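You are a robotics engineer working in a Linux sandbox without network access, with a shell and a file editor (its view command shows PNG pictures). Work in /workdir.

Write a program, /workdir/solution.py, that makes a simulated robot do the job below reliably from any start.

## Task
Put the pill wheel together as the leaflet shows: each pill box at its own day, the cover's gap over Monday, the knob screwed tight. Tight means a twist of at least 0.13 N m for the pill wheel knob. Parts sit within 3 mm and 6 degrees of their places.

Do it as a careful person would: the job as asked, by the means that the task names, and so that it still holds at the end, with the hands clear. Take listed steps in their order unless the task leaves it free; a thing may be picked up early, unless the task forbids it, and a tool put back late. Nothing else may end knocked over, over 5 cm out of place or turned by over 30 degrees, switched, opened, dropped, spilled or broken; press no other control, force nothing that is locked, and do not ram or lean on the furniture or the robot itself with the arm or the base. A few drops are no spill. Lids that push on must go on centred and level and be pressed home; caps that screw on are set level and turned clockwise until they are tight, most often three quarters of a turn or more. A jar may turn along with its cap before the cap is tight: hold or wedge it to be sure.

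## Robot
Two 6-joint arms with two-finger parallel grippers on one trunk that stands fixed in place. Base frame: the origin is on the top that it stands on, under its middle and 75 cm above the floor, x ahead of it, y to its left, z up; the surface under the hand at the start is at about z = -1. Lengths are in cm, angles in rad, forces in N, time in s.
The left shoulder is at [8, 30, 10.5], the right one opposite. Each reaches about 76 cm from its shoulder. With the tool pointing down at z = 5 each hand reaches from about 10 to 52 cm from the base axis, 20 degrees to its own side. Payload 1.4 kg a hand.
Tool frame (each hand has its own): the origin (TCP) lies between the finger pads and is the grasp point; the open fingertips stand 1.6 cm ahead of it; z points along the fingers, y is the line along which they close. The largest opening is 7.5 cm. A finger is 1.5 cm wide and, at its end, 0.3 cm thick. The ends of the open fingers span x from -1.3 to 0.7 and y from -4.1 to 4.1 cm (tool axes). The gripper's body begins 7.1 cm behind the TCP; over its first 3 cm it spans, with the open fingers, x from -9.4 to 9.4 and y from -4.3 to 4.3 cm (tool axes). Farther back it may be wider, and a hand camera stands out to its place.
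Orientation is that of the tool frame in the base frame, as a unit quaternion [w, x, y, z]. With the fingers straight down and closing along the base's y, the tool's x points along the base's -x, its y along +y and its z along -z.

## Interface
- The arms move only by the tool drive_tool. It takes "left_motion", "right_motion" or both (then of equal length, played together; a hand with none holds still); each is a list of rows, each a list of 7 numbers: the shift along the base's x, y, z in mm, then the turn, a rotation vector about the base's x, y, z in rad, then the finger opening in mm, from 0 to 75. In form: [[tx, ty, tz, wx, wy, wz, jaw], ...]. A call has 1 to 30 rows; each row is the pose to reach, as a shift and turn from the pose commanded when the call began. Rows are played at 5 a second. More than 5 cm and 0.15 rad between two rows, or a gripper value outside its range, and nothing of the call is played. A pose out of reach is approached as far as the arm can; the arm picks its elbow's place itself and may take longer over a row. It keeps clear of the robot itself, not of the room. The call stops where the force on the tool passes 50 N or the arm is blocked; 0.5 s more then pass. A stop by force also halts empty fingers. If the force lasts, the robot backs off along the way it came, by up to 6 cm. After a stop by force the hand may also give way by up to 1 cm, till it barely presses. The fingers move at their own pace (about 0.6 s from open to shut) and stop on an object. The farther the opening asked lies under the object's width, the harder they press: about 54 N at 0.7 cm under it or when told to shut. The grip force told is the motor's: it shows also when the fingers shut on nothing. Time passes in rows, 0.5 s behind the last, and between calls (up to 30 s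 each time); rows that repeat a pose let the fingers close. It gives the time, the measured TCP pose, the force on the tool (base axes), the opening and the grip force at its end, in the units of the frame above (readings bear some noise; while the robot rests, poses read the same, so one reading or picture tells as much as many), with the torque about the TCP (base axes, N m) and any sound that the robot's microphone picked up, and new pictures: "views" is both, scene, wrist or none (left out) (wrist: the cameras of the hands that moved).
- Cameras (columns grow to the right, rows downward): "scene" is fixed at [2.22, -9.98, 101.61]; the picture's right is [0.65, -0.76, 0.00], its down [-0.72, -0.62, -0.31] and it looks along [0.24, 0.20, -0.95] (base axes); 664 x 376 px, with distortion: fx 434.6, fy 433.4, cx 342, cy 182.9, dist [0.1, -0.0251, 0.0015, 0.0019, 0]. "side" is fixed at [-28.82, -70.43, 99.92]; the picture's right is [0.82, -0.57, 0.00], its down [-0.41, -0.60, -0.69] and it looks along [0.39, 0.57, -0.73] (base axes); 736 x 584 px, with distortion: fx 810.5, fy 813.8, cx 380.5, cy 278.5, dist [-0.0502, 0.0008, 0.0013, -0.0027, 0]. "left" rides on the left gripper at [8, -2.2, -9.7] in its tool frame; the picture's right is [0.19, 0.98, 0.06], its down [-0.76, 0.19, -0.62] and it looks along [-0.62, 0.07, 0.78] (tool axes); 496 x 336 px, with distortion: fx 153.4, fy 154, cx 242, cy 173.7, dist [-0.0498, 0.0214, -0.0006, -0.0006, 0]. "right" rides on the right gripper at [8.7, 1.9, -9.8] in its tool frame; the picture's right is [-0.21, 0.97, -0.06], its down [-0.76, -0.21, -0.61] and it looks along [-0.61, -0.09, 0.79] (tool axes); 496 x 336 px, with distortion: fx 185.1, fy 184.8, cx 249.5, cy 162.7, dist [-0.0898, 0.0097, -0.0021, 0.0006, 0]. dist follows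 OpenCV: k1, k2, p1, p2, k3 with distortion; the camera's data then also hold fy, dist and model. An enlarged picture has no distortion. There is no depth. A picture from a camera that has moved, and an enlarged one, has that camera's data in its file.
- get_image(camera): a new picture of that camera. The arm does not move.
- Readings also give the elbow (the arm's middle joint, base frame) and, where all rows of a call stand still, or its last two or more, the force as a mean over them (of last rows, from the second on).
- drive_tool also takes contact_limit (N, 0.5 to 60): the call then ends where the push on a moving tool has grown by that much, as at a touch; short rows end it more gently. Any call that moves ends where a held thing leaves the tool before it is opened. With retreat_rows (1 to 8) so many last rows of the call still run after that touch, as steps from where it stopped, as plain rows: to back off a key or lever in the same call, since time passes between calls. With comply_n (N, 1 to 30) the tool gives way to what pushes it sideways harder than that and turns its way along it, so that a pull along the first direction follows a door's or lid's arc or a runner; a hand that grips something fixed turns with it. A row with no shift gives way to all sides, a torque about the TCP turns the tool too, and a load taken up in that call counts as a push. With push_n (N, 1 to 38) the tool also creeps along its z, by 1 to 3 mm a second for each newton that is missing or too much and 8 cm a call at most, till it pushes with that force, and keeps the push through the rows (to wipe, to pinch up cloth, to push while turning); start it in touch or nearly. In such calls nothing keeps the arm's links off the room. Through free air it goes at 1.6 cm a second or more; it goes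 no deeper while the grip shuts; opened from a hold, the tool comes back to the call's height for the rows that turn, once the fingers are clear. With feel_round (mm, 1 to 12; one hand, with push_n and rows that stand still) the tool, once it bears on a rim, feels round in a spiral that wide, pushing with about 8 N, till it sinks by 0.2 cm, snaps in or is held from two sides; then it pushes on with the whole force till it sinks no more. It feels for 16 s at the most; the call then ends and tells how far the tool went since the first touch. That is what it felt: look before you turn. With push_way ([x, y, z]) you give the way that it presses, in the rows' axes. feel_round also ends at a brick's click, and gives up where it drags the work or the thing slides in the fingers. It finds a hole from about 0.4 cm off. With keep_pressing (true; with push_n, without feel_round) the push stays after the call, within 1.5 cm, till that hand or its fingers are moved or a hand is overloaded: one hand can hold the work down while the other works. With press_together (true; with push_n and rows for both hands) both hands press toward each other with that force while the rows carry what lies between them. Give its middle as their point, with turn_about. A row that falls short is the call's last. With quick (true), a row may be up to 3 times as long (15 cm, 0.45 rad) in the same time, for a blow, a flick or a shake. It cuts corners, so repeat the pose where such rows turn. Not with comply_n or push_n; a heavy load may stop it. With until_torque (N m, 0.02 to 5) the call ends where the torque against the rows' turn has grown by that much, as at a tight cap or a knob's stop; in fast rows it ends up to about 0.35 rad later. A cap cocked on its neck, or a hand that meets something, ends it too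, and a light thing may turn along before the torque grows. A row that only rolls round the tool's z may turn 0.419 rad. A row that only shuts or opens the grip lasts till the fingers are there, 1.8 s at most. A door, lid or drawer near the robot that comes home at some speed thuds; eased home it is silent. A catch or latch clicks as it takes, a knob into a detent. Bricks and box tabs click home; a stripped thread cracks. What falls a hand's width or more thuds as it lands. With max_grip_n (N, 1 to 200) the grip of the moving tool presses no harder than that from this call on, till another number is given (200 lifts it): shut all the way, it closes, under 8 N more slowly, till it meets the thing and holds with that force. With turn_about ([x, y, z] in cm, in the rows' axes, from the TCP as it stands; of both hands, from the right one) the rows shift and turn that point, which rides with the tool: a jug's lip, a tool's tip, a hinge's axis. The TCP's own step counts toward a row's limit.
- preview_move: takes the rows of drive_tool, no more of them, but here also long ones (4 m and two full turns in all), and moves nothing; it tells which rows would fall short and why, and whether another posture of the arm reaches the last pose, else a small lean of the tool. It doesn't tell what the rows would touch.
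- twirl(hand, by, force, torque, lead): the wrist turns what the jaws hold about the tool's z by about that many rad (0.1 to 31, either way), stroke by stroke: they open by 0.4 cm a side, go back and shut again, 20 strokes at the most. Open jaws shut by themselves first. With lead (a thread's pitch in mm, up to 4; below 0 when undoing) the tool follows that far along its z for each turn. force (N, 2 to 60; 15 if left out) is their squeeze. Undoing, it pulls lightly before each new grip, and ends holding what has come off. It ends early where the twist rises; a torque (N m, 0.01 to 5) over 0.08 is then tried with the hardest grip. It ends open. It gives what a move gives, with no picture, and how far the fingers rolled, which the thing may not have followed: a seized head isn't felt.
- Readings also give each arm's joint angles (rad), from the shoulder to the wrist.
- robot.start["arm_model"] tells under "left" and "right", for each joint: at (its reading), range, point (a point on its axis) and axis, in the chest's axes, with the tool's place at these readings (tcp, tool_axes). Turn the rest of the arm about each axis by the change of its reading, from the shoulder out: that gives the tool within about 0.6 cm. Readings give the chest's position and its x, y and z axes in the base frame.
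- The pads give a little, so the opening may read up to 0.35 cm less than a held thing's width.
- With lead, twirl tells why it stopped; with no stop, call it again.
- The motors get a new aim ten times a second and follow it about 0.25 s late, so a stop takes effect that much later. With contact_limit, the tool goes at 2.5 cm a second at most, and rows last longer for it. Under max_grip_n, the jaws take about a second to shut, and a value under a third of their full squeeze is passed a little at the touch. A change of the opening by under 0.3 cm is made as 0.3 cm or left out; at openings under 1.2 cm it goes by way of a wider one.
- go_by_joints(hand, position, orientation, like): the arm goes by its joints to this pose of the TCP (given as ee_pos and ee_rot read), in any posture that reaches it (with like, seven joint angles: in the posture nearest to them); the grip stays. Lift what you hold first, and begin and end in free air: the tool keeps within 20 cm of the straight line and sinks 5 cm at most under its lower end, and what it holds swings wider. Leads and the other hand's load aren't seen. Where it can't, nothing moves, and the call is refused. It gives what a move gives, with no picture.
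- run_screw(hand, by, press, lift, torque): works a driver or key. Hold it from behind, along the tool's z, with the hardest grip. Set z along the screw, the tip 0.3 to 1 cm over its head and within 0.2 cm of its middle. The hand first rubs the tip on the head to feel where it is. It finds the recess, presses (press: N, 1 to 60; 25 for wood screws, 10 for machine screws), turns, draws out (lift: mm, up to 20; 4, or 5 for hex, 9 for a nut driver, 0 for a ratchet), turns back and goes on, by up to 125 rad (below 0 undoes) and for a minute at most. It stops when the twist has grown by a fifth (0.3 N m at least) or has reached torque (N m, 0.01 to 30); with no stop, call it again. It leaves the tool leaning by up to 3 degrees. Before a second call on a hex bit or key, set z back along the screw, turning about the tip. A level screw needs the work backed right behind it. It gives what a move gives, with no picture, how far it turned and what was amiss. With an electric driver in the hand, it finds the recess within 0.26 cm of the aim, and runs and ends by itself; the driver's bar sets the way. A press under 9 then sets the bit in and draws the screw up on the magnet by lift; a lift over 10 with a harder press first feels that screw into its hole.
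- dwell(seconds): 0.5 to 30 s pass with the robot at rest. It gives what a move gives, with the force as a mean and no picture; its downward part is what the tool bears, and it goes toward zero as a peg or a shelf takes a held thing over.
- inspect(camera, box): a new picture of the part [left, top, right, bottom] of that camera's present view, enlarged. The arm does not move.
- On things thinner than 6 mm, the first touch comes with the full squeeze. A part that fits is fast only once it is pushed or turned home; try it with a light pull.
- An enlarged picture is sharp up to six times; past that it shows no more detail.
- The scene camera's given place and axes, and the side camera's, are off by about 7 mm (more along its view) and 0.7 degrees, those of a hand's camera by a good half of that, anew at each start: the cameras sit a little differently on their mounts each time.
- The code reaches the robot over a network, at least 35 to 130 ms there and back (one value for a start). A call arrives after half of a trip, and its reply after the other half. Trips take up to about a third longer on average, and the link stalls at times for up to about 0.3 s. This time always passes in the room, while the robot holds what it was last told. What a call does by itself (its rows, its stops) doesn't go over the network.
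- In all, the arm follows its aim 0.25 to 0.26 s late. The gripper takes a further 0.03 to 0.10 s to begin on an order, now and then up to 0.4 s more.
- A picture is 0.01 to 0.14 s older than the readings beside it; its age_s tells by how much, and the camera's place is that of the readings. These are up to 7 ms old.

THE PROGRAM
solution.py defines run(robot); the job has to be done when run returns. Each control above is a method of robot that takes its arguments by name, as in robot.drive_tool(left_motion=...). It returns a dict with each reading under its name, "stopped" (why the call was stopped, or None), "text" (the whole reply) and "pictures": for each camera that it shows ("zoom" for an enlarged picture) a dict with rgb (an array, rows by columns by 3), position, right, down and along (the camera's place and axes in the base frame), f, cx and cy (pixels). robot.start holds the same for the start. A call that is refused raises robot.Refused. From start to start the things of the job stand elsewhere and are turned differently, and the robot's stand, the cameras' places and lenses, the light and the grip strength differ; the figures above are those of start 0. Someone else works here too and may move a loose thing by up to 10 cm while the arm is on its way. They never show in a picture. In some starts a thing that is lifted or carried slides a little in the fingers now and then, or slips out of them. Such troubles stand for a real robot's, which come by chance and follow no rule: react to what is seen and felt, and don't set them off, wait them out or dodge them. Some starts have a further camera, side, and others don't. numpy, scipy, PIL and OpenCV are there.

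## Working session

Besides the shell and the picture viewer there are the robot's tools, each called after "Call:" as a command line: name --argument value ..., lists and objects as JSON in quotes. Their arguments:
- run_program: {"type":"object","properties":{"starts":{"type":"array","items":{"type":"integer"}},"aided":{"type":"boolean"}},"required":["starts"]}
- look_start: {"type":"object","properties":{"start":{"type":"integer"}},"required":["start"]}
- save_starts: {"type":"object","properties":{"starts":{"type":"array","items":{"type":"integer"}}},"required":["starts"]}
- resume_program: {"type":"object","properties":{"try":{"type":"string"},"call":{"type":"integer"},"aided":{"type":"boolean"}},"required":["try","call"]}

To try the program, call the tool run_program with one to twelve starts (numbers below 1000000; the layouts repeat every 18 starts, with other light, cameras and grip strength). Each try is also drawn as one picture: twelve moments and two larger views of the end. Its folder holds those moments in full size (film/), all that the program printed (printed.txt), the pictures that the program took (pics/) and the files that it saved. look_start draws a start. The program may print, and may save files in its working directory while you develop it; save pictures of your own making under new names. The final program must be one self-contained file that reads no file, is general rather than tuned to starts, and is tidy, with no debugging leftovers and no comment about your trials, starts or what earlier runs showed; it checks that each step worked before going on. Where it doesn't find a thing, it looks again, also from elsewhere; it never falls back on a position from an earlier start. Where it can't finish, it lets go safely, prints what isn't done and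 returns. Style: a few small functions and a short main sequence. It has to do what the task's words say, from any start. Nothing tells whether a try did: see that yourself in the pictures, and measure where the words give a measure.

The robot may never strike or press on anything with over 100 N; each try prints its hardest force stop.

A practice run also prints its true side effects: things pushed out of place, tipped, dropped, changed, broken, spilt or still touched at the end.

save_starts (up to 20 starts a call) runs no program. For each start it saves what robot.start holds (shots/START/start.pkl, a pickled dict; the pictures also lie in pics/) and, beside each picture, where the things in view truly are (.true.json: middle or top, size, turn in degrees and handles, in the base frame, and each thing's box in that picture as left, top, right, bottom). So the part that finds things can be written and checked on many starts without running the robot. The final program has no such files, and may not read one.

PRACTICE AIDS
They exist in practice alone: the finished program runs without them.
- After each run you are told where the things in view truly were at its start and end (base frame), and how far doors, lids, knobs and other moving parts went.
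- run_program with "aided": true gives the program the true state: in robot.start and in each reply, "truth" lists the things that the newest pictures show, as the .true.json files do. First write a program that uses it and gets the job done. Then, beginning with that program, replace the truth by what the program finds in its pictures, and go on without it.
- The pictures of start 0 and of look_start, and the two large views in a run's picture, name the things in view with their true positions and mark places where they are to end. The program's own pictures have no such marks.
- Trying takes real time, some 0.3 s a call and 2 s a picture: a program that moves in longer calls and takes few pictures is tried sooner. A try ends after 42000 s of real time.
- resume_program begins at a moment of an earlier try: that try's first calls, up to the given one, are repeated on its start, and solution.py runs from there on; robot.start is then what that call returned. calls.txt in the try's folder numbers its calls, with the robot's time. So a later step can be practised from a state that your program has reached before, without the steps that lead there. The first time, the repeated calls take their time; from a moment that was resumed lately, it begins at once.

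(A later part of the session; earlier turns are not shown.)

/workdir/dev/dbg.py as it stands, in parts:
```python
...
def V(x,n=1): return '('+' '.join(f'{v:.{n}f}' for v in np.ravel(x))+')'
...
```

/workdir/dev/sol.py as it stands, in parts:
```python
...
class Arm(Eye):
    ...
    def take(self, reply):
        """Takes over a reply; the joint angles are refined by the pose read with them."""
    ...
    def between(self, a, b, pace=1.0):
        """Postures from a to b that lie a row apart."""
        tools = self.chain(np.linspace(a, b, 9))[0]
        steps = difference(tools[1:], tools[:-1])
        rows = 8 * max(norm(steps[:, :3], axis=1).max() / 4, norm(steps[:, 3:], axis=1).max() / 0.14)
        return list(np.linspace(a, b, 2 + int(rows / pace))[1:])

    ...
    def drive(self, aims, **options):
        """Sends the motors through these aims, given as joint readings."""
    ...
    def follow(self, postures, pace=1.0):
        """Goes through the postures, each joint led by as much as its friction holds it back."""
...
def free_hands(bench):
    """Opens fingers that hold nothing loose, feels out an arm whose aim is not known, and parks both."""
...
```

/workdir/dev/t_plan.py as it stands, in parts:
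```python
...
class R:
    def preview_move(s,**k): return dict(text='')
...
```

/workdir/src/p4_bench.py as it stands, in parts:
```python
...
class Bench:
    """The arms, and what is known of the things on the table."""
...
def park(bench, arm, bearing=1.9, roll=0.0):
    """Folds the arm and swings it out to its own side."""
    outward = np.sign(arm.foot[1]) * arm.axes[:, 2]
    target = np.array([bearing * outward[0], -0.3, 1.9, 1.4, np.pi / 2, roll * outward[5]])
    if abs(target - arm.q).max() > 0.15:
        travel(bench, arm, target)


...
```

```bash
cd /workdir && cat src/p5_survey.py; cat dev/dbg.py; cat build.sh
```

```text
# ---------------------------------------------------------------- finding the things

def tint(rgb, white=WHITE):
    """Hue and saturation, as the angle and the length of a complex number."""
    balanced = np.divide(rgb, white) + 0.01
    return balanced @ np.exp(2j * np.pi * np.arange(3) / 3) / balanced.max(-1)


class Overview:
    """All that a camera sees of the table, in which things are spotted by their colours."""

    STEP = 0.4
    PLACES = np.dstack(np.meshgrid(np.arange(-10, 85, STEP), np.arange(-90, 90, STEP)))

    def __init__(self, bench, eye):
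        self.eye, self.view, self.frame, self.table = eye, eye.look(), inv(eye.camera), bench.table
        wood = self.colour([(x, y, self.table) for x in range(10, 50) for y in range(-45, 46)])
        self.tints, self.lit = tint(self.view.rgb, bench.white), np.float32(self.view.rgb.max(2) > 0.3 * wood.max())
        unlike_wood = abs(self.tints - tint(wood, bench.white))
        self.wood = unlike_wood < 0.1
        self.white = abs(self.tints) < np.minimum(unlike_wood, 0.2)

    def colour(self, points):
        pixels = self.view.project(self.frame, points)
        shown = sample(self.view.rgb, pixels[None])[0][self.view.shows(pixels)]
        return np.median(shown if len(shown) else [WHITE], 0)

    def coloured(self, colour, shift, strength):
        """An image of how well each pixel matches a colour whose hue is shifted and whose saturation is scaled."""
        ratio = np.log(self.tints / (strength * tint(colour)) + 1e-9)
        return np.exp(-np.hypot(ratio.real / 0.6, (ratio.imag - shift) / 0.35) ** 4) * ~self.wood

    def read(self, image, places, height):
        """What the image shows at these places, that high over the table."""
        pixels = self.view.project(self.frame, np.insert(places, 2, self.table + height, -1))
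        return sample(np.float32(image * self.lit), pixels) * self.view.shows(pixels)

    def blank(self, frame, body):
        if frame is not None:
            outline = cv2.convexHull(self.view.project(self.frame @ frame, body).astype(np.int32))
            cv2.fillConvexPoly(self.lit, outline, 0)

    def search(self, marks, frames):
        """Slides marks, each (points, height, image, weight), over the table; gives the best score and frame."""
        charts = [weight / len(points) * self.read(image, self.PLACES, height) for points, height, image, weight in marks]
        tries = []
        for frame in frames:
            score = sum(np.roll(chart, -step, (1, 0)) for chart, mark in zip(charts, marks)
                        for step in np.rint(mark[0] @ frame[:2, :2].T / self.STEP).astype(int))
            _, best, _, cell = cv2.minMaxLoc(cv2.blur(score, (3, 3)))
            tries.append((best, pose((*self.PLACES[cell[::-1]], self.table)) @ frame))
        return max(tries, key=lambda entry: entry[0])


def spot_leaflet(overview):
    across, sides = np.linspace(-19, 19, 9), np.array([-1, 1])
    marks = [(np.c_[np.full(9, x), across], z, overview.white, weight) for x, z, weight in ((-0.8, 0, -0.5), (0.4, 0.8, 0.5))]
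    marks += [(np.c_[np.full(2, LEAFLET_LEAN * z), half * sides], z, overview.white, weight / 3)
              for z in (2, 8, 14) for half, weight in ((20.3, 0.5), (21.7, -0.5))]
    return overview.search(marks, [yawed(turn) @ np.diag([1, width, 1, 1])
                                   for turn in np.arange(-1.1, 1.1, 0.04) for width in np.arange(0.92, 1.1, 0.04)])


def spot_wheel(overview):
    marks = [(arc(8.65, -day * SECTOR - 0.15, -day * SECTOR + 0.15, 3), FLOOR, overview.coloured(colour, 0, 0.6), 0.1)
             for day, colour in enumerate(DAYS.values())]
    marks += [(LABEL_GAPS, FLOOR, overview.white, 0.3), (1.22 * LABEL_GAPS, FLOOR, overview.white, -0.3)]
    return overview.search(marks, [yawed(turn) @ np.diag([size, size, 1, 1])
                                   for turn in np.arange(0, 2 * np.pi, 0.1) for size in (0.91, 0.97, 1.03)])


def spot_part(bench, overview, part, image):
    """Spots a patch of the part's size in an image of where its colour shows."""
    size, *around = {"box": (1.6, 4.2), "cover": (1.4, 3.0, 4.5), "knob": (1.1, 2.8)}[part.kind]
    rings = [(size, image, 1), (around[0], overview.wood, 0.2)] + [(radius, image, -1.5) for radius in around]
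    height = 0.8 * bench.body(part)[:, 2].max()
    score, spot = overview.search([(arc(r * bench.scale)[::3], height, *rest) for r, *rest in rings], [np.eye(4)])
    return score, raised(spot, height)


def spot_parts(bench, overview):
    """The score and the place of each part; the boxes' hues may be off by a shared shift, the knob's by its own."""
    shifts, tries = np.linspace(-0.3, 0.3, 7), []
    knob = np.max([overview.coloured(TEAL, shift, 0.9) for shift in shifts], 0)
    for shift in shifts:
        images = np.array([overview.coloured(colour, shift, 0.85) for colour in DAYS.values()])
        images = [*images * (images == images.max(0)), overview.white, knob]
        tries.append({part: spot_part(bench, overview, part, image) for part, image in zip(bench.parts, images)})
    return max(tries, key=lambda spots: sum(score for score, _ in spots.values()))


def lowered(eye, frame, height):
    """The level frame at that height which lies on the same line of sight, and how much farther away it is."""
    lens = eye.camera[:3, 3]
    stretch = (height - lens[2]) / (frame[2, 3] - lens[2])
    return yawed(yaw_of(frame), lens + stretch * (frame[:3, 3] - lens)), stretch


def overviews(bench):
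    """From the scene camera, with the arms out of its way; then, as the arms swing round, from the hands too."""
    for bearing, roll in (1.9, 0), (2.5, 0), (1.0, 0), (0.2, 0), (-0.6, 0), (-0.6, 1.5), (0.2, 1.5), (1.0, 1.5):
        for arm in bench.arms:
            park(bench, arm, bearing, roll)
        for eye in [bench.scene, *bench.arms] if bearing < 1.5 else [bench.scene]:
            yield Overview(bench, eye)


def find_leaflet(bench):
    for overview in overviews(bench):
        score, frame = spot_leaflet(overview)
        if score > 0.55:
            bench.leaflet = frame
            return


def monday(bench, overview):
    """The wheel's frame, turned by whole days till the labels have their days' hues."""
    label = prism(arc(8.62, -0.17, 0.17, 15), FLOOR) * bench.scale
    frames = [bench.wheel @ yawed(-day * SECTOR) for day in range(7)]
    seen = tint([overview.colour(apply(frame, label)) for frame in frames], bench.white)
    errors = [np.angle(np.roll(seen, -day) / tint(list(DAYS.values()))) for day in range(7)]
    return frames[np.cos(errors).sum(1).argmax()]


def find_wheel(bench):
    for overview in overviews(bench):
        overview.blank(bench.leaflet, np.vstack(LEAFLET))
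        score, frame = spot_wheel(overview)
        if score < 0.35:
            continue
        bench.scale = bench.scale if bench.calibrated else norm(frame[:, 0])
        bench.wheel = yawed(yaw_of(frame), frame[:3, 3])
        with suppress(Setback):
            see_wheel(bench, overview.eye)
            bench.white = overview.colour(apply(bench.wheel, prism(LABEL_GAPS, FLOOR) * bench.scale))
            bench.wheel, stretch = lowered(overview.eye, monday(bench, overview), bench.table)
            bench.scale *= 1 if bench.calibrated else stretch
            bench.ground += list(bench.wheel[:2, 3] + LABEL_GAPS)
            bench.overview = overview
            return
    raise Setback("the wheel is nowhere in sight")


def lid_end(bench, eye, box):
    """1 where the seam of the lid shows at the end that the box's shape has it at, and -1 at the other."""
    view, frame = eye.look(apply(box.pose, bench.body(box))), inv(eye.camera) @ box.pose
    bottom, top = np.split(bench.body(box), 2)
    lines = along(bottom)[0][:, None] + np.linspace(0.1, 0.9, 50)[:, None] * (top[0] - bottom[0])
    lines = lines[~hidden(apply(frame, lines[:, 25]), [apply(frame, bench.body(box))])]
    profile = sample(view.rgb, view.project(frame, lines)).sum((0, 2))
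    crease = abs(np.diff(gaussian_filter1d(profile, 1), 2))
    return 1 if crease[-14:-2].sum() > crease[2:14].sum() else -1


def find_part(bench, overview, part, spot):
    """Measures a part that was spotted on the table or on the wheel; a box may have fallen on its side."""
    height, support = spot[2, 3] - bench.table, np.median(Relief(bench).heights(spot[:2, 3] + arc(1.3)))
    support = support if support < bench.table + POST else bench.table
    guess = raised(lowered(overview.eye, spot, support + height)[0], -height)
    fits = []
    for side, fallen in [(0, 0), (0, 1), (1, 1), (2, 1)] if part.kind == "box" else [(0, 0)]:
        candidate = replace(part, pose=guess, side=side, fallen=fallen)
        fits.append((match(bench, overview.eye, candidate, guess, 0.8, bench.lean(candidate), np.pi), candidate))
        if fits[-1][0] > 0.75:
            break
    share, best = max(fits, key=lambda entry: entry[0])
    if share:
        part.pose, part.side = lowered(overview.eye, best.pose, support)[0], best.side
        part.fallen = best.fallen and lid_end(bench, overview.eye, best)
        bench.ground.append(part.pose[:2, 3])


def find_parts(bench, parts, views):
    """Finds these parts anew, and any that are missing; a spot that proves to be something else gives way to the next."""
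    for part in parts:
        part.pose, part.fallen = None, 0
    for overview in views:
        overview.blank(bench.leaflet, np.vstack(LEAFLET))
        for _ in range(3):
            spots = spot_parts(bench, overview)
            for part in bench.missing():
                score, spot = spots[part]
                if score >= max(0.4, *(rival for rival, place in spots.values() if norm(place - spot) < 3)):
                    find_part(bench, overview, part, spot)
                if part.pose is None and not (part.tried and on_seat(bench, overview.eye, part)):
                    overview.blank(spot, prism(arc(3), 0))
            if not bench.missing():
                return

# ======== dev hooks
import time as _t, pickle as _pk, os as _os, traceback as _tb
_F=open('log.txt','w'); _S=dict(n=0,calls=0,t=0,truth={},t0=_t.time(),bench=None)
_os.makedirs('fit',exist_ok=True)
def LOG(*a): print(f"[{_S['calls']} {_S['t']:.0f}s]",*a,file=_F,flush=True)
def V(x,n=1): return '('+' '.join(f'{v:.{n}f}' for v in np.ravel(x))+')'
def D6(a,b): return V(difference(a,b)*(10,10,10,57.3,57.3,57.3))
class _Rob:
    def __init__(s,r): s._r=r; s.start=r.start; s.Refused=r.Refused; s._see(r.start)
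    def _see(s,o):
        _S['t']=o.get('t',_S['t'])
        for t in o.get('truth',[]): _S['truth'][t['name']]=t
    def __getattr__(s,n):
        def f(**k):
            o=getattr(s._r,n)(**k); _S['calls']+=1; s._see(o)
            snd=[l for l in o['text'].split('\n') if not l.startswith(('t:','left_','right_','chest','every row')) and 'joints allow' not in l and n not in('inspect','get_image') and l.strip()]
            if o.get('stopped') or snd: LOG('!!',n,o.get('stopped'),snd)
            return o
        return f
_fit=fit
def fit(view,guess,model,*a,**k):
    fr,sh=_fit(view,guess,model,*a,**k); _S['share']=sh; _S['fits']=_S.get('fits',0)+1
    if sh<_S.get('best',0) and _S.get('bc')==_S['calls']: return fr,sh
    _S['best'],_S['bc']=sh,_S['calls']
    im=cv2.resize(view.rgb[...,::-1].clip(0,255).astype(np.uint8),None,fx=1.5,fy=1.5)
    for T,c in((guess,(255,0,255)),(fr,(0,255,0))):
        for _,px,_,_ in visible_edges(view,T,*model(T)):
            for u in px[::2 if T is guess else 1]: cv2.circle(im,tuple(int(round(x)) for x in (u+.5)*1.5-.5),1,c,-1)
    cv2.putText(im,f"{_S['calls']} {sh:.2f}",(5,25),0,.8,(0,0,255),2); cv2.imwrite(f"fit/{_S['calls']:03d}.jpg",im,[1,80])
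    return fr,sh
def _wrap(name,after=None,before=None):
    g=globals()[name]
    def f(*a,**k):
        b=before(*a,**k) if before else None
        try: o=g(*a,**k)
        except Setback as e:
            if not getattr(e,'seen',0): LOG('SETBACK',name,e,f"share {_S.get('share',0):.2f}"); e.seen=1
            raise
        if after: after(o,b,*a,**k)
        return o
    globals()[name]=f
def _sp(o,b,bench,arm,part,guess,*a,**k):
    if not o: return LOG('  NOT SEEN',arm.name[0],part.name[:3],f"{_S['best']:.2f}")
    S=bench.wheel@bench.seat(next(p for p in bench.parts if p.name==part.name))
    LOG('  see',arm.name[0],part.name[:3]+(f'~{part.side}{part.fallen:+d}' if part.fallen else ''),f"{o:.2f}"+'*'*(_S['fits']>3),'d',D6(part.pose,guess),*(['seat',D6(inv(S)@part.pose,np.eye(4))] if norm(S[:2,3]-part.pose[:2,3])<3 else ['z',V(part.pose[2,3]-bench.table,2)]))
_wrap('match',_sp); _wrap('see_part'); _wrap('set_down'); _wrap('grip')
_wrap('see_wheel',lambda o,b,bench,arm,*a,**k:LOG('  wheel',f"{_S['share']:.2f}",'d',D6(bench.wheel,b),*(['load',D6(inv(bench.wheel@bench.seat(arm.load))@arm.tool@arm.hold,np.eye(4))] if getattr(arm,"load",0) else [])),lambda bench,*a,**k:bench.wheel)
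_wrap('find_mount',lambda o,b,arm:LOG('mount',arm.name,f"{_S['share']:.2f}",D6(arm.mount,b)),lambda arm:arm.mount)
_wrap('calibrate',lambda o,b,bench:LOG('calib',[V(a.bias*1000,0) for a in bench.arms],'table',V(bench.table,2),'dia',V(bench.scale*19.6,2),'wheel',V(bench.wheel[:2,3]),V((np.degrees(yaw_of(bench.wheel))+270)%360-180)))
def _state(bench):
    _pk.dump(dict(bench={k:v for k,v in vars(bench).items() if k in('table','scale','wheel','leaflet','ground','calibrated','white')},scene=bench.scene.mount,parts=[dict(vars(p)) for p in bench.parts],arms=[{k:v for k,v in vars(a).items() if k not in('robot','load','reply','lens','view')} for a in bench.arms],loads=[a.load and a.load.name for a in bench.arms],calls=_S['calls'],
        pics={c:{**p,'rgb':p['rgb'].shape} for c,p in bench.robot.start['pictures'].items()},start={k:v for k,v in bench.robot.start.items() if k not in('pictures','truth')}),open(f"fit/state{_S['calls']:03d}.pkl",'wb'))
_wrap('plan',lambda o,b,bench,part,*a,**k:LOG('PLAN',part.name,o[0].name,'from',V(part.pose[:3,3]),'lean',V(180-np.degrees(tilt_of(o[1].pose)),0),'w',V(o[1].width),'to',V(o[2][:3,3]),o[3]),lambda bench,*a,**k:_state(bench))
_wrap('pick',lambda o,b,bench,arm,part,g:LOG('  picked gap',arm.gap,'grip',arm.reply[arm.name+'_grasp_force'],'hold',D6(arm.hold,inv(g.pose))))
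_run=run
def run(robot):
    try: _run(_Rob(robot))
    except BaseException: LOG(_tb.format_exc()); print(_tb.format_exc().strip().split('\n')[-1][:150])
    LOG('END real',round(_t.time()-_S['t0']))
_J=open('joints.txt','w'); _drive=Arm.drive
def _dr(s,aims,**k):
    r=s.reading
    try: return _drive(s,aims,**k)
    finally: print(_S['calls'],s.name[0],len(aims),'moved',V((s.reading-r)*1000),'lead',V((s.aim-s.reading)*1000),'F',V(s.reply[s.name+'_wrist_force']),V(s.reply[s.name+'_torque'],2),file=_J,flush=True)
Arm.drive=_dr
_wrap('insert',lambda o,b,bench,arm,*a:(LOG('INSERTED',arm.load.name,_S['calls']-b),_state(bench)),lambda *a:_S['calls'])

_wrap('find_parts',lambda o,b,bench,*a:LOG('SURVEY wheel',V(bench.wheel[:2,3]),V((np.degrees(yaw_of(bench.wheel))+270)%360-180),'dia',V(bench.scale*19.6,2),*[p.name[:2]+('?' if p.pose is None else V([*p.pose[:2,3],np.degrees(yaw_of(p.pose))])) for p in bench.parts if not p.seated]))
_wrap('stroke',lambda o,b,arm,g,d,tw:LOG('STROKE gap',arm.gap,d,V(tw[b:],2),o),lambda arm,g,d,tw:len(tw))
_wrap('install',lambda o,b,bench,part:LOG('SEATED',part.name,D6(bench.offset(part),np.eye(4))))
_ls=least_squares
def least_squares(*a,**k):
    r=_ls(*a,**k); LOG('calib resid max',V(abs(r.fun).max()),'at',abs(r.fun).argmax(),'of',len(r.fun),'rms',V(r.fun[35:].std(),2)); return r
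_ff=Arm.feel_friction
def _ff2(s):
    a=s.lag; _ff(s); LOG('friction',s.name,V(s.lag*1000,0))
Arm.feel_friction=_ff2
def _truth(bench):
    th=_S['truth']
    if not th: return
    T=lambda n:(lambda t:V([*t['centre'],t['yaw'],t['tilt']]))(th[n]) if n in th else '-'
    LOG('TRUTH  wheel',T('pill wheel base'),th.get('pill wheel base',{}).get('size',[0])[0],th.get('pill wheel base',{}).get('foot_top_z'),*[p.name[:2]+T(p.name.lower().replace('box','pill box') if p.kind=='box' else 'pill wheel '+p.name) for p in bench.parts if not p.seated])
_wrap('find_parts',lambda o,b,bench,*a:_truth(bench))
_wrap('lower',lambda o,b,bench,arm,m:LOG('LOWER',arm.load.name[:3],V(o*10),D6(inv(bench.wheel@bench.seat(arm.load))@arm.tool@arm.hold,np.eye(4)),'aim',V((inv(bench.seat(arm.load))@m)[:2,3]*10),'cam',V((inv(bench.wheel@m)@arm.camera)[:3,3],0),'L',V((arm.aim-arm.reading)[1]*1000,0)))
_wrap('misplaced',lambda o,b,bench,parts:LOG('MISPLACED',[p.name for p in o],*[D6(bench.offset(p),np.eye(4)) for p in parts if p.pose is not None]))
_M=open('measures.pkl','wb'); _me=measure; _sp0=match; _sw0=see_wheel
def match(bench,eye,part,*a,**k):
    _S['fits']=0; _S['what']=(part.name,part.kind,part.colour,bench.scale); return _sp0(bench,eye,part,*a,**k)
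def see_wheel(bench,*a,**k):
    _S['what']=('wheel','wheel',[d for d,b in enumerate(bench.boxes) if not b.seated],bench.scale); return _sw0(bench,*a,**k)
_lk=Eye.look
def _lk2(s,*a):
    _S['n']+=1; return _lk(s,*a)
Eye.look=_lk2
def measure(eye,guess,extent,edges,bodies,*a):
    o=_me(eye,guess,extent,edges,bodies,*a)
    _pk.dump(dict(call=_S['calls'],pic=_S['n'],what=_S['what'],eye=eye.name,start=inv(eye.camera)@guess,screens=[np.float32(b) for b in eye.screens()],bodies=[np.float32(b) for b in bodies],args=a,found=inv(eye.camera)@o[0],share=o[1]),_M); _M.flush()
    return o
#!/bin/bash
cd /workdir; cat src/p[0-9]*.py > dev/sol.py; cp dev/sol.py solution.py
for h in "$@"; do cat dev/$h >> solution.py; done
python3 -m py_compile solution.py
```

```bash
cd /workdir && d=$(ls -d runs/046*336*); grep -n -E "SETBACK|friction|!!|PLAN|SEATED|LOWER" $d/log.txt | cut -c1-210 | head -90
```

```text
1:[3 7s] friction left (-9 -11 -14 -13 -15 -12 9 11 14 13 15 12)
2:[7 18s] friction right (-7 -9 -16 -14 -10 -15 7 9 16 14 10 15)
27:[47 79s] !! preview_move None ["left hand would fall short: row 1 (row 1: the arm would meet the robot's body; short by 28.5 cm and 2.269 rad; another posture of the arm reaches the last pose)"]
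28:[47 79s] PLAN Monday box left from (17.6 16.9 -0.4) lean (10) w (3.9) to (32.8 4.9 0.9) True
33:[59 122s] !! drive_tool stopped in row 6 (left hand): the held thing left the tool; the commanded pose is now the measured one ['stopped in row 6 (left hand): the held thing left the tool; the commanded pose
34:[59 122s] SETBACK insert the left arm was stopped: stopped in row 6 (left hand): the held thing left the tool; the commanded pose is now the measured one share 0.99
35:[64 134s] friction left (-11 -6 -18 -14 -12 -12 16 12 16 11 15 19)
48:[81 138s] !! preview_move None ["left hand would fall short: row 1 (row 1: the arm would meet the robot's body; short by 31.5 cm and 2.321 rad; another posture of the arm reaches the last pose)"]
49:[81 138s] PLAN Monday box left from (23.3 14.0 -0.4) lean (10) w (3.2) to (38.0 -24.0 1.0) True
64:[113 215s] PLAN Monday box right from (35.5 -20.9 -0.4) lean (10) w (3.9) to (32.8 4.9 0.9) True
75:[159 299s] LOWER Mon (-4.0) (4.0 -7.1 10.8 6.8 4.9 0.0) aim (0.0 0.0) cam (3 8 12) L (11)
80:[170 312s] LOWER Mon (6.8) (0.5 0.0 0.0 1.2 1.1 0.3) aim (0.8 2.4) cam (1 9 10) L (-4)
84:[174 316s] SEATED Monday box (0.6 -0.7 -0.9 1.3 -0.7 -0.4)
85:[175 316s] !! preview_move None ['left hand would fall short: row 1 (row 1: the arm would meet the other arm; short by 7.7 cm and 0.297 rad; no clear posture reaches the last pose from here; it does with the
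86:[175 316s] PLAN Tuesday box left from (37.4 14.2 -0.4) lean (20) w (3.9) to (36.7 4.7 1.0) True
91:[190 348s] !! drive_tool stopped in row 6 (left hand): the held thing left the tool; the commanded pose is now the measured one ['heard: thud', 'stopped in row 6 (left hand): the held thing left the tool; th
92:[190 348s] SETBACK insert the left arm was stopped: stopped in row 6 (left hand): the held thing left the tool; the commanded pose is now the measured one share 1.00
93:[195 358s] friction left (-10 -8 -18 -15 -16 -12 9 23 10 11 12 16)
105:[211 363s] PLAN Tuesday box left from (35.7 14.9 -0.4) lean (0) w (3.2) to (38.0 -24.0 1.0) True
111:[219 392s] PLAN Tuesday box left from (35.1 14.9 -0.4) lean (10) w (3.2) to (38.0 -24.0 1.0) True
125:[248 444s] PLAN Tuesday box right from (37.8 -21.3 -0.4) lean (0) w (3.9) to (36.9 4.5 0.9) True
128:[261 482s] SETBACK grip the fingers missed the Tuesday box share 0.96
141:[281 492s] PLAN Tuesday box right from (38.2 -20.3 -0.4) lean (0) w (3.2) to (38.0 -20.0 1.0) True
144:[295 545s] !! drive_tool stopped in row 4 (right hand): the held thing left the tool; the commanded pose is now the measured one ['stopped in row 4 (right hand): the held thing left the tool; the commanded 
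145:[295 545s] SETBACK pick the right arm was stopped: stopped in row 4 (right hand): the held thing left the tool; the commanded pose is now the measured one share 0.96
146:[300 556s] friction right (-6 -38 -5 -23 -16 -17 -3 -19 29 6 -0 2)
159:[317 560s] PLAN Tuesday box right from (38.1 -19.5 -0.4) lean (0) w (3.2) to (38.0 -20.0 1.0) True
164:[338 628s] !! drive_tool None ["right hand out of reach, approached as far as the arm can: row 7 (row 7: the arm would meet the robot's body; short by 1.1 cm and 0.0 rad)"]
165:[338 628s] SETBACK find_parts the right arm was stopped: right hand out of reach, approached as far as the arm can share 0.89
166:[341 635s] friction right (-2 -32 -2 -24 -7 -10 5 -19 27 7 5 3)
177:[355 640s] PLAN Tuesday box right from (36.4 -19.4 -0.4) lean (10) w (3.9) to (36.9 4.5 0.9) True
188:[400 718s] LOWER Tue (0.4) (4.4 -1.0 6.4 -0.2 -1.1 0.1) aim (0.0 -0.0) cam (-1 -7 14) L (14)
193:[423 742s] LOWER Tue (4.3) (0.2 0.2 2.5 -0.0 -0.1 0.1) aim (0.0 0.2) cam (-1 -7 13) L (13)
197:[427 746s] SEATED Tuesday box (0.1 0.3 -0.6 -0.9 -0.3 0.2)
198:[428 746s] PLAN Wednesday box left from (45.7 23.5 -0.4) lean (30) w (3.9) to (39.2 1.1 1.1) True
209:[479 828s] LOWER Wed (-4.3) (14.0 -15.3 11.1 12.2 13.8 -0.2) aim (0.0 0.0) cam (2 9 10) L (-11)
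214:[511 876s] LOWER Wed (-3.8) (15.0 -10.3 10.6 9.3 12.4 0.1) aim (0.7 3.5) cam (1 9 10) L (-1)
219:[542 922s] LOWER Wed (-3.9) (12.1 -13.8 10.7 8.6 11.3 0.3) aim (0.0 -0.5) cam (1 9 10) L (2)
224:[573 968s] LOWER Wed (-4.0) (12.9 -10.8 10.8 9.3 11.2 -0.1) aim (0.8 4.0) cam (1 9 10) L (-5)
229:[604 1014s] LOWER Wed (-4.2) (12.0 -14.1 11.0 9.5 11.3 -0.0) aim (-0.9 -0.2) cam (1 9 10) L (-10)
234:[636 1064s] LOWER Wed (1.4) (25.4 -24.4 5.4 10.5 11.7 -0.1) aim (1.3 3.0) cam (2 8 10) L (-41)
235:[638 1066s] !! drive_tool None ['left hand out of reach, approached as far as the arm can: row 1 (row 1: joint 4 at its end (1 is at the shoulder); short by 2.1 cm and 0.07 rad)']
236:[638 1066s] SETBACK lower the left arm was stopped: left hand out of reach, approached as far as the arm can share 0.50
237:[641 1075s] friction left (-6 -29 -1 -36 -6 -3 -1 4 13 -8 -2 12)
247:[659 1107s] !! preview_move None ["right hand would fall short: row 1 (row 1: the arm would meet the robot's body; short by 36.4 cm and 1.798 rad; no clear posture reaches the last pose from here)"]
248:[660 1107s] !! preview_move None ["right hand would fall short: row 1 (row 1: the arm would meet the robot's body; short by 36.3 cm and 1.798 rad; no clear posture reaches the last pose from here; it does w
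249:[661 1107s] PLAN Wednesday box left from (17.5 -4.4 -0.4) lean (20) w (3.9) to (39.1 1.1 0.9) True
260:[705 1161s] LOWER Wed (0.1) (2.5 1.4 6.7 -0.3 -1.1 0.2) aim (0.0 0.0) cam (-2 12 10) L (32)
265:[734 1192s] LOWER Wed (6.5) (0.4 -0.3 0.3 0.3 0.2 -0.2) aim (0.0 -0.1) cam (-2 12 9) L (21)
269:[738 1196s] SEATED Wednesday box (0.2 0.3 -0.3 0.6 -0.4 -0.1)
270:[739 1196s] PLAN Thursday box left from (27.5 17.4 -0.4) lean (10) w (3.9) to (37.7 -2.8 0.9) True
281:[777 1247s] LOWER Thu (2.4) (0.1 0.0 4.4 -3.1 1.6 1.1) aim (0.0 0.0) cam (3 -10 12) L (34)
286:[787 1257s] LOWER Thu (6.5) (-0.1 0.0 0.3 -2.6 0.9 0.7) aim (-0.5 1.9) cam (3 -10 11) L (26)
290:[791 1261s] SEATED Thursday box (0.2 0.2 -0.7 -3.5 -1.1 1.6)
291:[792 1261s] PLAN Friday box right from (45.3 -31.3 -0.4) lean (10) w (3.9) to (42.0 -34.0 -0.4) False
297:[815 1304s] !! preview_move None ['right hand would fall short: row 1 (row 1: joint 6 at its end (1 is at the shoulder); short by 5.6 cm and 2.391 rad; another posture of the arm reaches the last pose)']
298:[815 1304s] PLAN Friday box right from (42.2 -33.6 -1.1) lean (0) w (3.9) to (34.1 -4.1 0.7) True
309:[856 1362s] LOWER Fri (-20.0) (-2.7 -3.6 26.8 -10.9 3.0 -4.2) aim (0.0 0.0) cam (-1 -6 16) L (37)
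310:[856 1362s] SETBACK insert the Friday box does not go into its seat share 0.82
318:[873 1394s] PLAN Friday box right from (18.4 -3.5 -0.8) lean (10) w (3.9) to (34.0 -4.2 0.9) True
329:[915 1447s] LOWER Fri (-3.9) (-3.8 -9.2 10.7 -11.0 -0.8 -3.0) aim (0.0 0.0) cam (-2 -5 15) L (2)
330:[916 1448s] !! drive_tool None ['right hand out of reach, approached as far as the arm can: row 1 (row 1: joint 4 at its end (1 is at the shoulder); short by 1.8 cm and 0.035 rad)']
331:[916 1448s] SETBACK insert the right arm was stopped: right hand out of reach, approached as far as the arm can share 0.87
332:[919 1455s] friction right (-4 -33 -3 -31 -2 -8 3 -10 29 -2 12 10)
340:[935 1484s] PLAN Friday box right from (18.6 -4.1 -0.8) lean (10) w (3.9) to (34.0 -4.2 0.9) True
351:[980 1543s] LOWER Fri (-0.5) (3.1 -5.3 7.3 -2.9 -0.8 0.1) aim (0.0 0.0) cam (-1 -10 12) L (26)
356:[1010 1580s] LOWER Fri (-0.8) (2.5 -4.4 7.6 -2.4 -1.4 -0.3) aim (-0.0 -0.4) cam (-1 -10 12) L (20)
361:[1039 1612s] LOWER Fri (-0.6) (1.2 -2.0 7.4 -1.4 -0.9 0.0) aim (0.0 -0.5) cam (-1 -9 12) L (24)
366:[1067 1643s] LOWER Fri (-0.4) (0.8 -1.5 7.2 -0.7 -0.6 0.2) aim (0.4 0.1) cam (-1 -10 12) L (24)
371:[1076 1651s] LOWER Fri (-1.1) (-3.1 -2.1 7.9 -2.1 -0.7 -0.0) aim (-0.9 -0.2) cam (-1 -9 12) L (21)
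376:[1104 1681s] LOWER Fri (-0.7) (0.2 -2.0 7.6 -1.7 -0.6 -0.4) aim (0.7 -1.4) cam (-1 -9 12) L (22)
381:[1132 1712s] LOWER Fri (0.3) (-0.3 -0.5 6.5 -1.2 -0.1 0.1) aim (-0.3 1.1) cam (-1 -10 11) L (22)
386:[1142 1721s] LOWER Fri (-0.4) (-0.6 -0.2 7.2 -0.9 -0.8 0.1) aim (-0.5 -0.8) cam (-1 -9 11) L (26)
387:[1143 1723s] SETBACK insert the Friday box does not go into its seat share 0.87
395:[1160 1754s] PLAN Friday box right from (18.3 -4.1 -0.9) lean (20) w (3.9) to (34.0 -4.2 0.9) True
406:[1197 1799s] LOWER Fri (-0.1) (-0.5 -0.9 6.9 -1.0 0.2 0.2) aim (0.0 0.0) cam (-1 -11 10) L (24)
411:[1218 1821s] LOWER Fri (-0.1) (-0.6 -1.3 6.9 -1.1 -0.0 0.1) aim (-0.0 -0.1) cam (-1 -11 10) L (26)
416:[1245 1851s] LOWER Fri (3.8) (0.1 -0.8 3.1 -1.2 -1.0 -0.6) aim (0.0 -0.5) cam (-1 -11 9) L (16)
420:[1249 1855s] SEATED Friday box (0.2 -0.9 -0.6 -1.6 -0.6 -0.4)
421:[1250 1855s] PLAN Saturday box left from (21.0 34.4 -0.4) lean (0) w (3.9) to (30.5 -2.1 0.8) True
432:[1285 1907s] LOWER Sat (4.5) (-0.2 0.8 2.3 -2.0 3.1 -1.7) aim (0.0 0.0) cam (2 -9 13) L (13)
436:[1289 1911s] SEATED Saturday box (0.1 1.1 -1.4 -1.4 -0.7 -1.3)
437:[1290 1911s] !! preview_move None ["right hand would fall short: row 1 (row 1: the arm would meet the robot's body; short by 25.0 cm and 0.785 rad; another posture of the arm reaches the last pose)"]
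438:[1290 1911s] PLAN Sunday box right from (17.7 -19.2 -0.4) lean (20) w (3.9) to (29.7 1.8 1.0) True
449:[1327 1968s] LOWER Sun (-2.1) (-1.8 -2.5 8.9 5.0 -0.6 -0.6) aim (0.0 -0.0) cam (1 10 10) L (14)
454:[1339 1981s] LOWER Sun (-0.2) (-1.1 1.5 7.0 2.5 0.4 -0.1) aim (0.1 1.9) cam (1 10 10) L (18)
459:[1353 1996s] LOWER Sun (5.8) (0.3 0.3 1.0 3.8 -0.3 0.2) aim (0.0 -0.5) cam (1 10 9) L (5)
463:[1357 2000s] SEATED Sunday box (0.1 0.5 0.2 2.3 0.4 -1.4)
475:[1373 2023s] !! preview_move None ["right hand would fall short: row 1 (row 1: the arm would meet the robot's body; short by 44.2 cm and 2.042 rad; another posture of the arm reaches the last pose)"]
476:[1373 2023s] PLAN Thursday box right from (37.7 -2.1 1.0) lean (20) w (3.9) to (38.1 -2.6 1.0) True
```

```bash
cd /workdir && d=$(ls -d runs/046*336*); awk '$1>=429 && $1<=480' $d/joints.txt | cut -c1-130; sed -n 198,209p $d/log.txt | cut -c1-200
```

```text
431 r 47 moved (-2866.0 -1043.2 867.5 70.3 -154.4 1631.9) lead (-18.2 -4.4 -9.7 -27.1 -11.4 -10.2) F (1.5 3.7 -3.9) (0.05 0.02 0.0
433 l 24 moved (2063.5 525.2 -65.5 -821.9 15.1 16.3) lead (-4.3 -18.1 42.3 -29.4 2.8 -4.2) F (-0.2 1.0 2.0) (0.04 0.07 0.02)
435 l 7 moved (-17.6 1.7 72.6 -94.1 -15.6 -20.0) lead (-13.2 -29.7 43.5 -28.0 -4.5 -12.6) F (2.3 -1.2 2.4) (0.02 0.07 0.05)
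436 l 4 moved (-0.2 -1.5 8.7 -10.1 9.2 11.1) lead (-13.9 -30.0 36.5 -19.6 15.1 5.6) F (3.0 -1.0 1.7) (-0.04 0.08 -0.10)
437 l 4 moved (0.3 1.0 -0.2 0.1 2.1 -4.2) lead (-15.0 -32.7 38.5 -20.1 14.4 -19.3) F (1.4 -0.9 0.7) (-0.06 0.00 0.03)
438 l 4 moved (-4.6 -1.0 0.5 -0.3 -0.7 -5.2) lead (-11.3 -33.5 39.8 -20.3 15.9 -15.8) F (2.3 -1.5 0.5) (-0.09 0.02 0.04)
440 l 7 moved (0.4 52.0 44.1 -72.6 7.1 2.3) lead (-14.0 -14.5 47.1 -28.1 16.8 -2.4) F (0.1 0.0 2.7) (0.00 0.11 -0.06)
441 l 4 moved (-0.6 -1.7 -1.2 -1.2 -0.0 -5.0) lead (-13.4 -52.6 50.0 -28.7 17.8 -13.0) F (4.2 -1.7 0.9) (-0.06 0.10 0.01)
442 l 4 moved (2.7 -1.1 2.7 0.2 1.3 4.8) lead (-6.4 -53.3 49.1 -29.5 17.5 13.3) F (4.7 -1.3 0.7) (-0.02 0.09 -0.08)
443 l 4 moved (-2.4 -0.3 1.8 0.0 -0.6 -3.9) lead (-14.0 -54.7 49.1 -29.6 18.7 -13.0) F (5.8 -2.2 -0.2) (-0.06 0.07 0.01)
444 l 4 moved (0.2 -0.4 2.9 -2.8 4.4 -1.1) lead (-14.1 -54.4 46.2 -26.8 14.3 -11.9) F (4.6 -0.9 0.4) (-0.08 0.04 0.01)
445 l 6 moved (2.5 0.2 -63.6 70.0 -3.8 1.2) lead (-5.6 -43.4 11.4 -3.3 5.8 -0.7) F (-1.4 0.4 -3.2) (-0.02 -0.09 0.01)
447 l 21 moved (477.1 235.0 -543.5 452.5 -337.3 -736.1) lead (-3.9 -16.7 52.1 -32.7 -15.0 -6.6) F (0.6 -0.1 2.9) (0.06 0.07 0.04)
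450 l 11 moved (22.2 -25.6 182.2 -168.9 -24.0 5.4) lead (6.4 -56.3 66.2 -32.9 -21.8 15.8) F (6.2 -3.4 1.4) (0.10 -0.03 0.00)
451 l 4 moved (-0.8 0.2 0.2 0.4 -1.7 -0.5) lead (-3.0 -58.3 67.7 -33.3 -21.8 16.6) F (3.6 -3.4 1.3) (0.10 -0.08 -0.03)
452 l 4 moved (0.1 -0.6 1.1 -1.8 -0.1 0.5) lead (-3.1 -59.5 68.4 -31.5 -23.5 16.1) F (5.6 -3.7 1.7) (0.15 -0.01 -0.03)
453 l 4 moved (0.4 -1.4 1.7 -1.4 0.1 1.6) lead (-3.4 -59.8 68.4 -30.1 -24.8 14.9) F (7.4 -3.0 2.6) (0.18 -0.01 0.00)
456 l 4 moved (-0.4 12.5 -23.4 48.5 -8.5 -1.6) lead (-2.8 -18.6 29.6 -10.6 -20.0 2.4) F (-3.7 3.1 -0.3) (0.03 -0.09 0.02)
457 l 3 moved (0.5 11.7 -20.5 15.5 -1.3 -0.4) lead (-3.7 -17.8 26.7 -11.7 -20.0 1.2) F (-6.1 5.1 -1.8) (0.02 -0.04 0.01)
458 l 3 moved (-1.8 17.7 -27.9 18.1 0.2 -1.7) lead (-1.4 -23.9 34.1 -14.6 -0.6 2.5) F (-7.1 5.0 -1.4) (-0.01 -0.08 0.03)
459 l 4 moved (-0.4 10.5 -24.0 24.1 -7.2 0.3) lead (-2.8 -16.6 30.2 -14.8 -16.3 0.5) F (-7.1 6.3 -1.8) (0.00 -0.09 0.07)
460 l 4 moved (0.8 8.5 -21.3 18.2 1.9 -0.5) lead (-4.0 -14.6 27.4 -11.5 -1.9 1.3) F (-5.7 5.4 -1.9) (-0.09 -0.04 -0.01)
461 l 4 moved (-2.2 16.9 -31.4 35.7 -1.9 -0.8) lead (-1.0 -23.1 37.6 -25.7 2.0 1.6) F (-5.9 4.6 -2.0) (-0.06 0.00 0.04)
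462 l 4 moved (0.5 8.1 -23.9 16.3 0.0 1.2) lead (-3.7 -14.3 30.1 -18.4 -19.9 -0.4) F (-7.1 4.5 -1.0) (-0.01 -0.07 0.04)
463 l 4 moved (1.2 10.2 -24.3 18.8 0.3 0.0) lead (-4.4 -16.3 30.5 -14.3 -0.6 0.8) F (-6.2 5.9 -2.8) (-0.05 -0.02 -0.03)
464 l 4 moved (-0.0 16.4 -33.4 33.5 -0.4 -0.0) lead (-3.2 -22.6 39.6 -22.7 0.0 0.8) F (-7.2 5.0 -2.8) (-0.01 -0.06 -0.03)
465 l 4 moved (-3.1 10.8 -22.8 22.4 -1.8 -1.3) lead (-0.1 -17.0 28.9 -16.9 1.4 2.1) F (-6.8 4.9 -1.1) (-0.03 -0.06 0.06)
467 l 4 moved (-0.6 17.7 -36.9 30.3 12.2 0.3) lead (-2.6 -23.8 43.1 -25.4 9.1 0.5) F (-7.3 5.2 -2.6) (-0.09 0.01 0.03)
468 l 4 moved (0.4 14.3 -33.1 21.0 -7.3 -0.4) lead (-3.6 -20.4 39.3 -16.4 -20.1 1.2) F (-5.4 4.3 -1.6) (-0.01 -0.11 0.02)
469 l 5 moved (2.5 17.8 -34.8 34.4 1.6 0.1) lead (-5.7 -24.0 41.0 -18.4 -4.0 0.7) F (-6.7 5.5 -2.5) (-0.05 -0.02 -0.02)
470 l 4 moved (-0.1 22.2 -39.9 34.8 10.2 -0.1) lead (-3.1 -28.4 46.1 -22.0 5.8 0.9) F (-7.9 6.3 -2.5) (-0.07 0.04 0.00)
471 l 4 moved (-3.4 16.0 -35.4 36.3 -12.4 -1.3) lead (0.2 -22.1 41.6 -25.0 -13.2 2.1) F (-7.6 5.9 -2.3) (0.03 -0.07 0.08)
472 l 4 moved (-0.4 25.5 -53.6 39.0 -2.6 -0.5) lead (-2.8 -31.7 59.8 -34.8 -16.2 1.3) F (-8.3 5.4 -3.2) (0.02 -0.11 0.08)
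473 l 4 moved (-0.1 24.6 -52.2 43.2 0.2 -0.2) lead (-3.1 -30.7 58.4 -32.6 -3.5 1.0) F (-8.3 5.1 -2.8) (-0.04 -0.01 0.05)
474 l 4 moved (0.1 25.9 -55.8 40.6 -0.6 0.4) lead (-3.3 -32.0 62.0 -30.2 -2.7 0.4) F (-5.9 4.4 -2.2) (-0.06 -0.02 -0.05)
475 l 5 moved (-1.6 30.5 -66.1 50.5 -1.8 -2.3) lead (-1.6 -36.7 72.3 -35.9 -1.5 3.1) F (-6.7 4.9 -2.6) (0.02 -0.05 0.03)
476 l 5 moved (0.2 26.9 -56.6 46.9 -3.3 0.0) lead (-3.4 -33.1 62.7 -30.6 -16.1 0.8) F (-7.8 6.4 -3.1) (0.02 -0.07 0.01)
478 l 26 moved (0.2 134.4 -113.3 45.8 -1.7 0.6) lead (-3.4 -11.5 119.5 -42.0 -1.7 0.2) F (-2.8 2.9 4.7) (0.01 0.01 0.04)
480 l 4 moved (-10.1 104.2 -234.0 88.2 5.0 -7.1) lead (6.9 -81.4 172.9 -75.0 -8.3 7.9) F (-8.0 6.8 -2.4) (-0.07 -0.14 0.00)
[428 746s] PLAN Wednesday box left from (45.7 23.5 -0.4) lean (30) w (3.9) to (39.2 1.1 1.1) True
[434 765s]   see l Wed 0.99 d (-1.4 6.4 -6.8 0.0 0.2 0.1) z (-0.68)
[439 771s]   see l Wed 0.96 d (0.2 2.5 0.5 0.4 0.1 0.4) z (-0.63)
[446 781s]   see l Wed 0.97 d (-0.7 -0.5 0.9 0.1 -0.3 -0.2) z (0.87)
[446 781s]   picked gap 3.91 grip 17.6 hold (-0.4 -0.6 -8.6 0.0 -1.3 0.1)
[448 787s]   see l Wed 0.97 d (-0.1 0.2 0.1 0.4 -0.2 0.7) seat (22.0 -0.1 38.9 1.6 -0.1 1.4)
[449 787s]   wheel 0.79 d (-2.0 0.1 -4.0 -0.4 0.5 -0.2) load (23.4 -0.6 43.6 2.0 -0.7 1.6)
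[454 794s]   see l Wed 0.94 d (0.0 -0.3 -0.0 -0.3 -0.0 0.0) seat (6.0 -4.6 9.1 0.2 -0.1 0.2)
[455 794s]   wheel 0.83 d (-0.7 -0.9 1.5 -0.1 -0.2 0.1) load (6.9 -4.0 7.5 0.3 0.1 0.1)
[466 808s]   wheel 0.77 d (0.9 1.2 -1.4 -0.0 0.2 -0.0) load (5.6 -6.8 20.1 4.5 5.5 -0.2)
[479 828s]   wheel 0.79 d (-0.1 0.8 -0.6 0.1 0.1 0.1) load (14.0 -15.3 11.1 12.2 13.8 -0.2)
[479 828s] LOWER Wed (-4.3) (14.0 -15.3 11.1 12.2 13.8 -0.2) aim (0.0 0.0) cam (2 9 10) L (-11)
```

```bash
cd /workdir && d=$(ls -d runs/046*336*); awk '$2=="l" && $1>=174 && $1<=436' $d/joints.txt | cut -c1-112; grep -c . $d/calls.txt; sed -n 186,197p $d/calls.txt | cut -c1-200
```

```text
179 l 26 moved (2384.1 456.0 -27.0 -619.5 113.2 340.8) lead (5.0 14.6 16.5 -14.5 7.5 10.8) F (1.7 0.1 3.5) (0.03
181 l 7 moved (6.0 6.5 87.2 -101.0 14.6 7.3) lead (5.5 20.5 14.8 -16.6 11.3 10.7) F (0.8 1.4 2.8) (0.01 0.10 -0.
183 l 7 moved (10.1 13.7 76.6 -103.2 26.3 12.0) lead (7.6 19.9 11.9 -9.6 8.9 14.6) F (0.7 1.1 2.9) (-0.04 0.11 -
184 l 3 moved (-5.1 -2.3 -8.2 8.8 -7.3 -3.9) lead (3.5 -7.2 -15.8 13.1 -12.1 5.7) F (0.4 -0.5 -1.4) (0.03 -0.02 
185 l 3 moved (3.2 0.3 12.4 1.3 0.9 2.1) lead (9.3 -7.8 6.0 12.4 14.7 16.6) F (4.2 -1.4 0.6) (-0.07 0.00 -0.08)
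186 l 3 moved (1.0 0.1 -1.5 -2.7 4.6 -0.2) lead (8.7 -7.9 -25.6 0.9 11.7 17.7) F (1.6 0.4 -1.4) (0.00 0.09 -0.04
187 l 4 moved (-0.8 0.1 -0.1 -0.1 -0.4 -0.1) lead (9.5 -8.0 -25.5 1.0 12.2 17.8) F (0.8 0.8 0.5) (0.02 0.07 -0.0
188 l 6 moved (-3.6 -15.3 -32.6 59.2 -2.1 -2.0) lead (2.9 -13.2 -25.3 12.6 0.1 4.0) F (-0.2 0.4 -2.8) (-0.01 -0.
190 l 9 moved (136.3 63.6 -370.6 286.2 -63.0 -178.9) lead (0.0 0.0 0.0 0.0 0.0 0.0) F (-0.7 1.4 0.8) (0.03 0.02 
191 l 4 moved (1.0 -0.1 -0.0 0.2 0.9 0.8) lead (-1.0 0.1 0.0 -0.2 -0.9 -0.8) F (0.2 1.2 -1.2) (-0.05 0.02 -0.02)
192 l 9 moved (-1.9 1.0 -119.0 118.3 -0.2 -1.2) lead (1.3 7.1 -20.4 13.0 -1.8 3.1) F (-3.9 3.4 -3.8) (-0.01 -0.0
193 l 11 moved (-627.3 -533.9 386.8 349.8 -87.8 -175.0) lead (-10.1 -13.2 17.7 13.0 -14.5 -12.0) F (2.5 -2.2 2.8
194 l 6 moved (-51.3 -44.1 -48.2 -53.1 -51.6 -49.8) lead (-8.5 -12.9 -21.5 -13.4 -14.0 -12.2) F (-1.2 -2.1 -4.2)
195 l 6 moved (49.2 48.7 54.2 52.6 48.7 49.8) lead (10.7 17.4 6.0 12.7 14.5 15.9) F (0.8 1.4 3.2) (-0.03 -0.09 -
196 l 17 moved (-1900.9 -21.9 -9.6 2.2 9.8 -11.9) lead (-7.5 3.4 5.6 10.0 6.5 13.8) F (0.1 2.2 2.6) (0.08 0.00 -
212 l 21 moved (2280.3 626.6 -239.5 -220.3 -9.6 1075.1) lead (-0.0 20.2 -10.0 0.3 1.7 10.6) F (-5.2 4.3 -1.7) (-
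220 l 4 moved (78.1 -84.1 91.1 -85.4 164.6 67.6) lead (2.9 -19.5 23.0 -18.0 9.4 13.5) F (4.8 -1.4 0.7) (-0.01 0.
222 l 7 moved (17.4 35.1 41.8 -59.4 58.4 32.5) lead (5.9 15.7 18.5 -16.9 8.0 12.3) F (0.3 0.7 1.9) (-0.04 0.06 -
224 l 11 moved (-82.2 38.4 52.7 -88.7 -147.0 -95.4) lead (-12.2 24.0 15.0 -14.8 -20.0 -16.5) F (-0.1 -0.8 2.2) (
225 l 3 moved (-0.0 3.5 3.4 9.8 -3.1 -4.8) lead (-12.8 21.7 12.8 2.0 -18.3 -13.3) F (-1.9 0.4 2.3) (0.03 -0.05 0
226 l 3 moved (-0.2 -0.5 -1.9 -14.9 3.2 0.3) lead (-13.3 7.7 -0.5 -9.4 -7.4 0.6) F (1.6 -0.8 0.6) (-0.02 0.04 -0
227 l 3 moved (0.3 0.4 5.0 11.8 -5.1 -0.3) lead (-14.2 7.3 9.7 5.1 -16.6 0.9) F (3.4 -1.9 -0.3) (0.03 -0.06 -0.0
228 l 4 moved (0.3 -0.4 3.3 -0.3 -0.1 0.2) lead (-14.5 7.8 6.3 5.4 -16.5 0.8) F (0.8 -1.5 1.4) (0.00 -0.04 0.00)
229 l 6 moved (4.2 -8.5 -41.4 63.1 2.3 -0.0) lead (-6.7 -16.8 -15.4 2.7 -5.5 0.6) F (-0.1 0.9 -2.6) (-0.01 -0.06
231 l 20 moved (419.0 482.2 -224.4 -1246.1 -580.0 139.7) lead (-4.4 19.7 7.8 -28.4 -23.9 4.6) F (0.8 -1.1 1.6) (
232 l 4 moved (-8.3 22.0 4.4 -34.8 -15.3 1.2) lead (-6.5 26.9 14.1 -33.5 -22.7 17.5) F (-1.2 -0.2 2.5) (0.09 -0.
233 l 3 moved (8.9 0.3 8.2 -15.6 1.2 2.4) lead (5.5 28.4 6.8 -19.7 -24.5 16.0) F (1.6 -1.0 3.2) (0.11 -0.03 0.01
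234 l 4 moved (-7.0 13.5 0.1 -16.3 0.1 -2.1) lead (-6.1 29.7 -19.8 -21.7 -24.6 3.6) F (-5.0 4.9 2.1) (0.14 0.09 
235 l 4 moved (0.0 4.0 0.1 -7.0 -3.3 1.3) lead (-6.1 25.7 -19.9 -14.8 -21.3 2.3) F (-5.7 5.4 1.7) (0.10 0.03 0.0
236 l 12 moved (-58.2 -118.7 144.4 5.0 -50.3 -36.8) lead (-8.4 -22.2 10.1 13.2 -22.5 -12.9) F (4.1 -5.0 -2.2) (-
238 l 39 moved (-2648.0 -989.5 165.9 1685.8 564.0 -1167.3) lead (-3.7 12.1 -21.4 -4.3 10.7 -0.8) F (2.1 -3.0 -4.
433 l 24 moved (2063.5 525.2 -65.5 -821.9 15.1 16.3) lead (-4.3 -18.1 42.3 -29.4 2.8 -4.2) F (-0.2 1.0 2.0) (0.0
435 l 7 moved (-17.6 1.7 72.6 -94.1 -15.6 -20.0) lead (-13.2 -29.7 43.5 -28.0 -4.5 -12.6) F (2.3 -1.2 2.4) (0.02
436 l 4 moved (-0.2 -1.5 8.7 -10.1 9.2 11.1) lead (-13.9 -30.0 36.5 -19.6 15.1 5.6) F (3.0 -1.0 1.7) (-0.04 0.08
2301
186 339.4 s drive_tool
187 342.5 s drive_tool
188 344.3 s drive_tool
189 344.3 s inspect
190 347.8 s drive_tool
191 349.4 s drive_tool
192 351.7 s drive_tool
193 355.0 s drive_tool
194 356.7 s drive_tool
195 358.5 s drive_tool
196 363.0 s drive_tool
197 363.0 s inspect
```

```bash
cd /workdir && cat > dev/e5.py <<'EOF'

def _run(robot):
    b=Bench(robot); free_hands(b)
    L,R=b.arms
    def probe(tag):
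        out=[]
        for d in ([1500,0,0],[0,1500,0],[0,0,1500]):
            t=robot._r.preview_move(left_motion=[d+[0,0,0,75]])['text']
            out.append(t[t.find('short by'):][:32])
        print(tag,out)
    park(b,L,0); park(b,R,0)
    L.follow([L.q+0.1],0.3); probe('before')
    print('lead',V((L.aim-L.reading)*1000), L.reply['left_ee_pos'])
    try: R.drive(R.between(R.aim,R.aim+np.array([0.3,0.3,-0.3,0,0,0])),contact_limit=0.5)
    except Setback as e: print(e)
    probe('after'); print(R.reply['left_ee_pos'])
    L.take(R.reply)
    for s in (-0.05,0.05,-0.05,0.05):
        L.follow([L.q+s],0.36); print('lead',V((L.aim-L.reading)*1000))
EOF
./build.sh dbg.py e5.py
```

```text
(no output)
```

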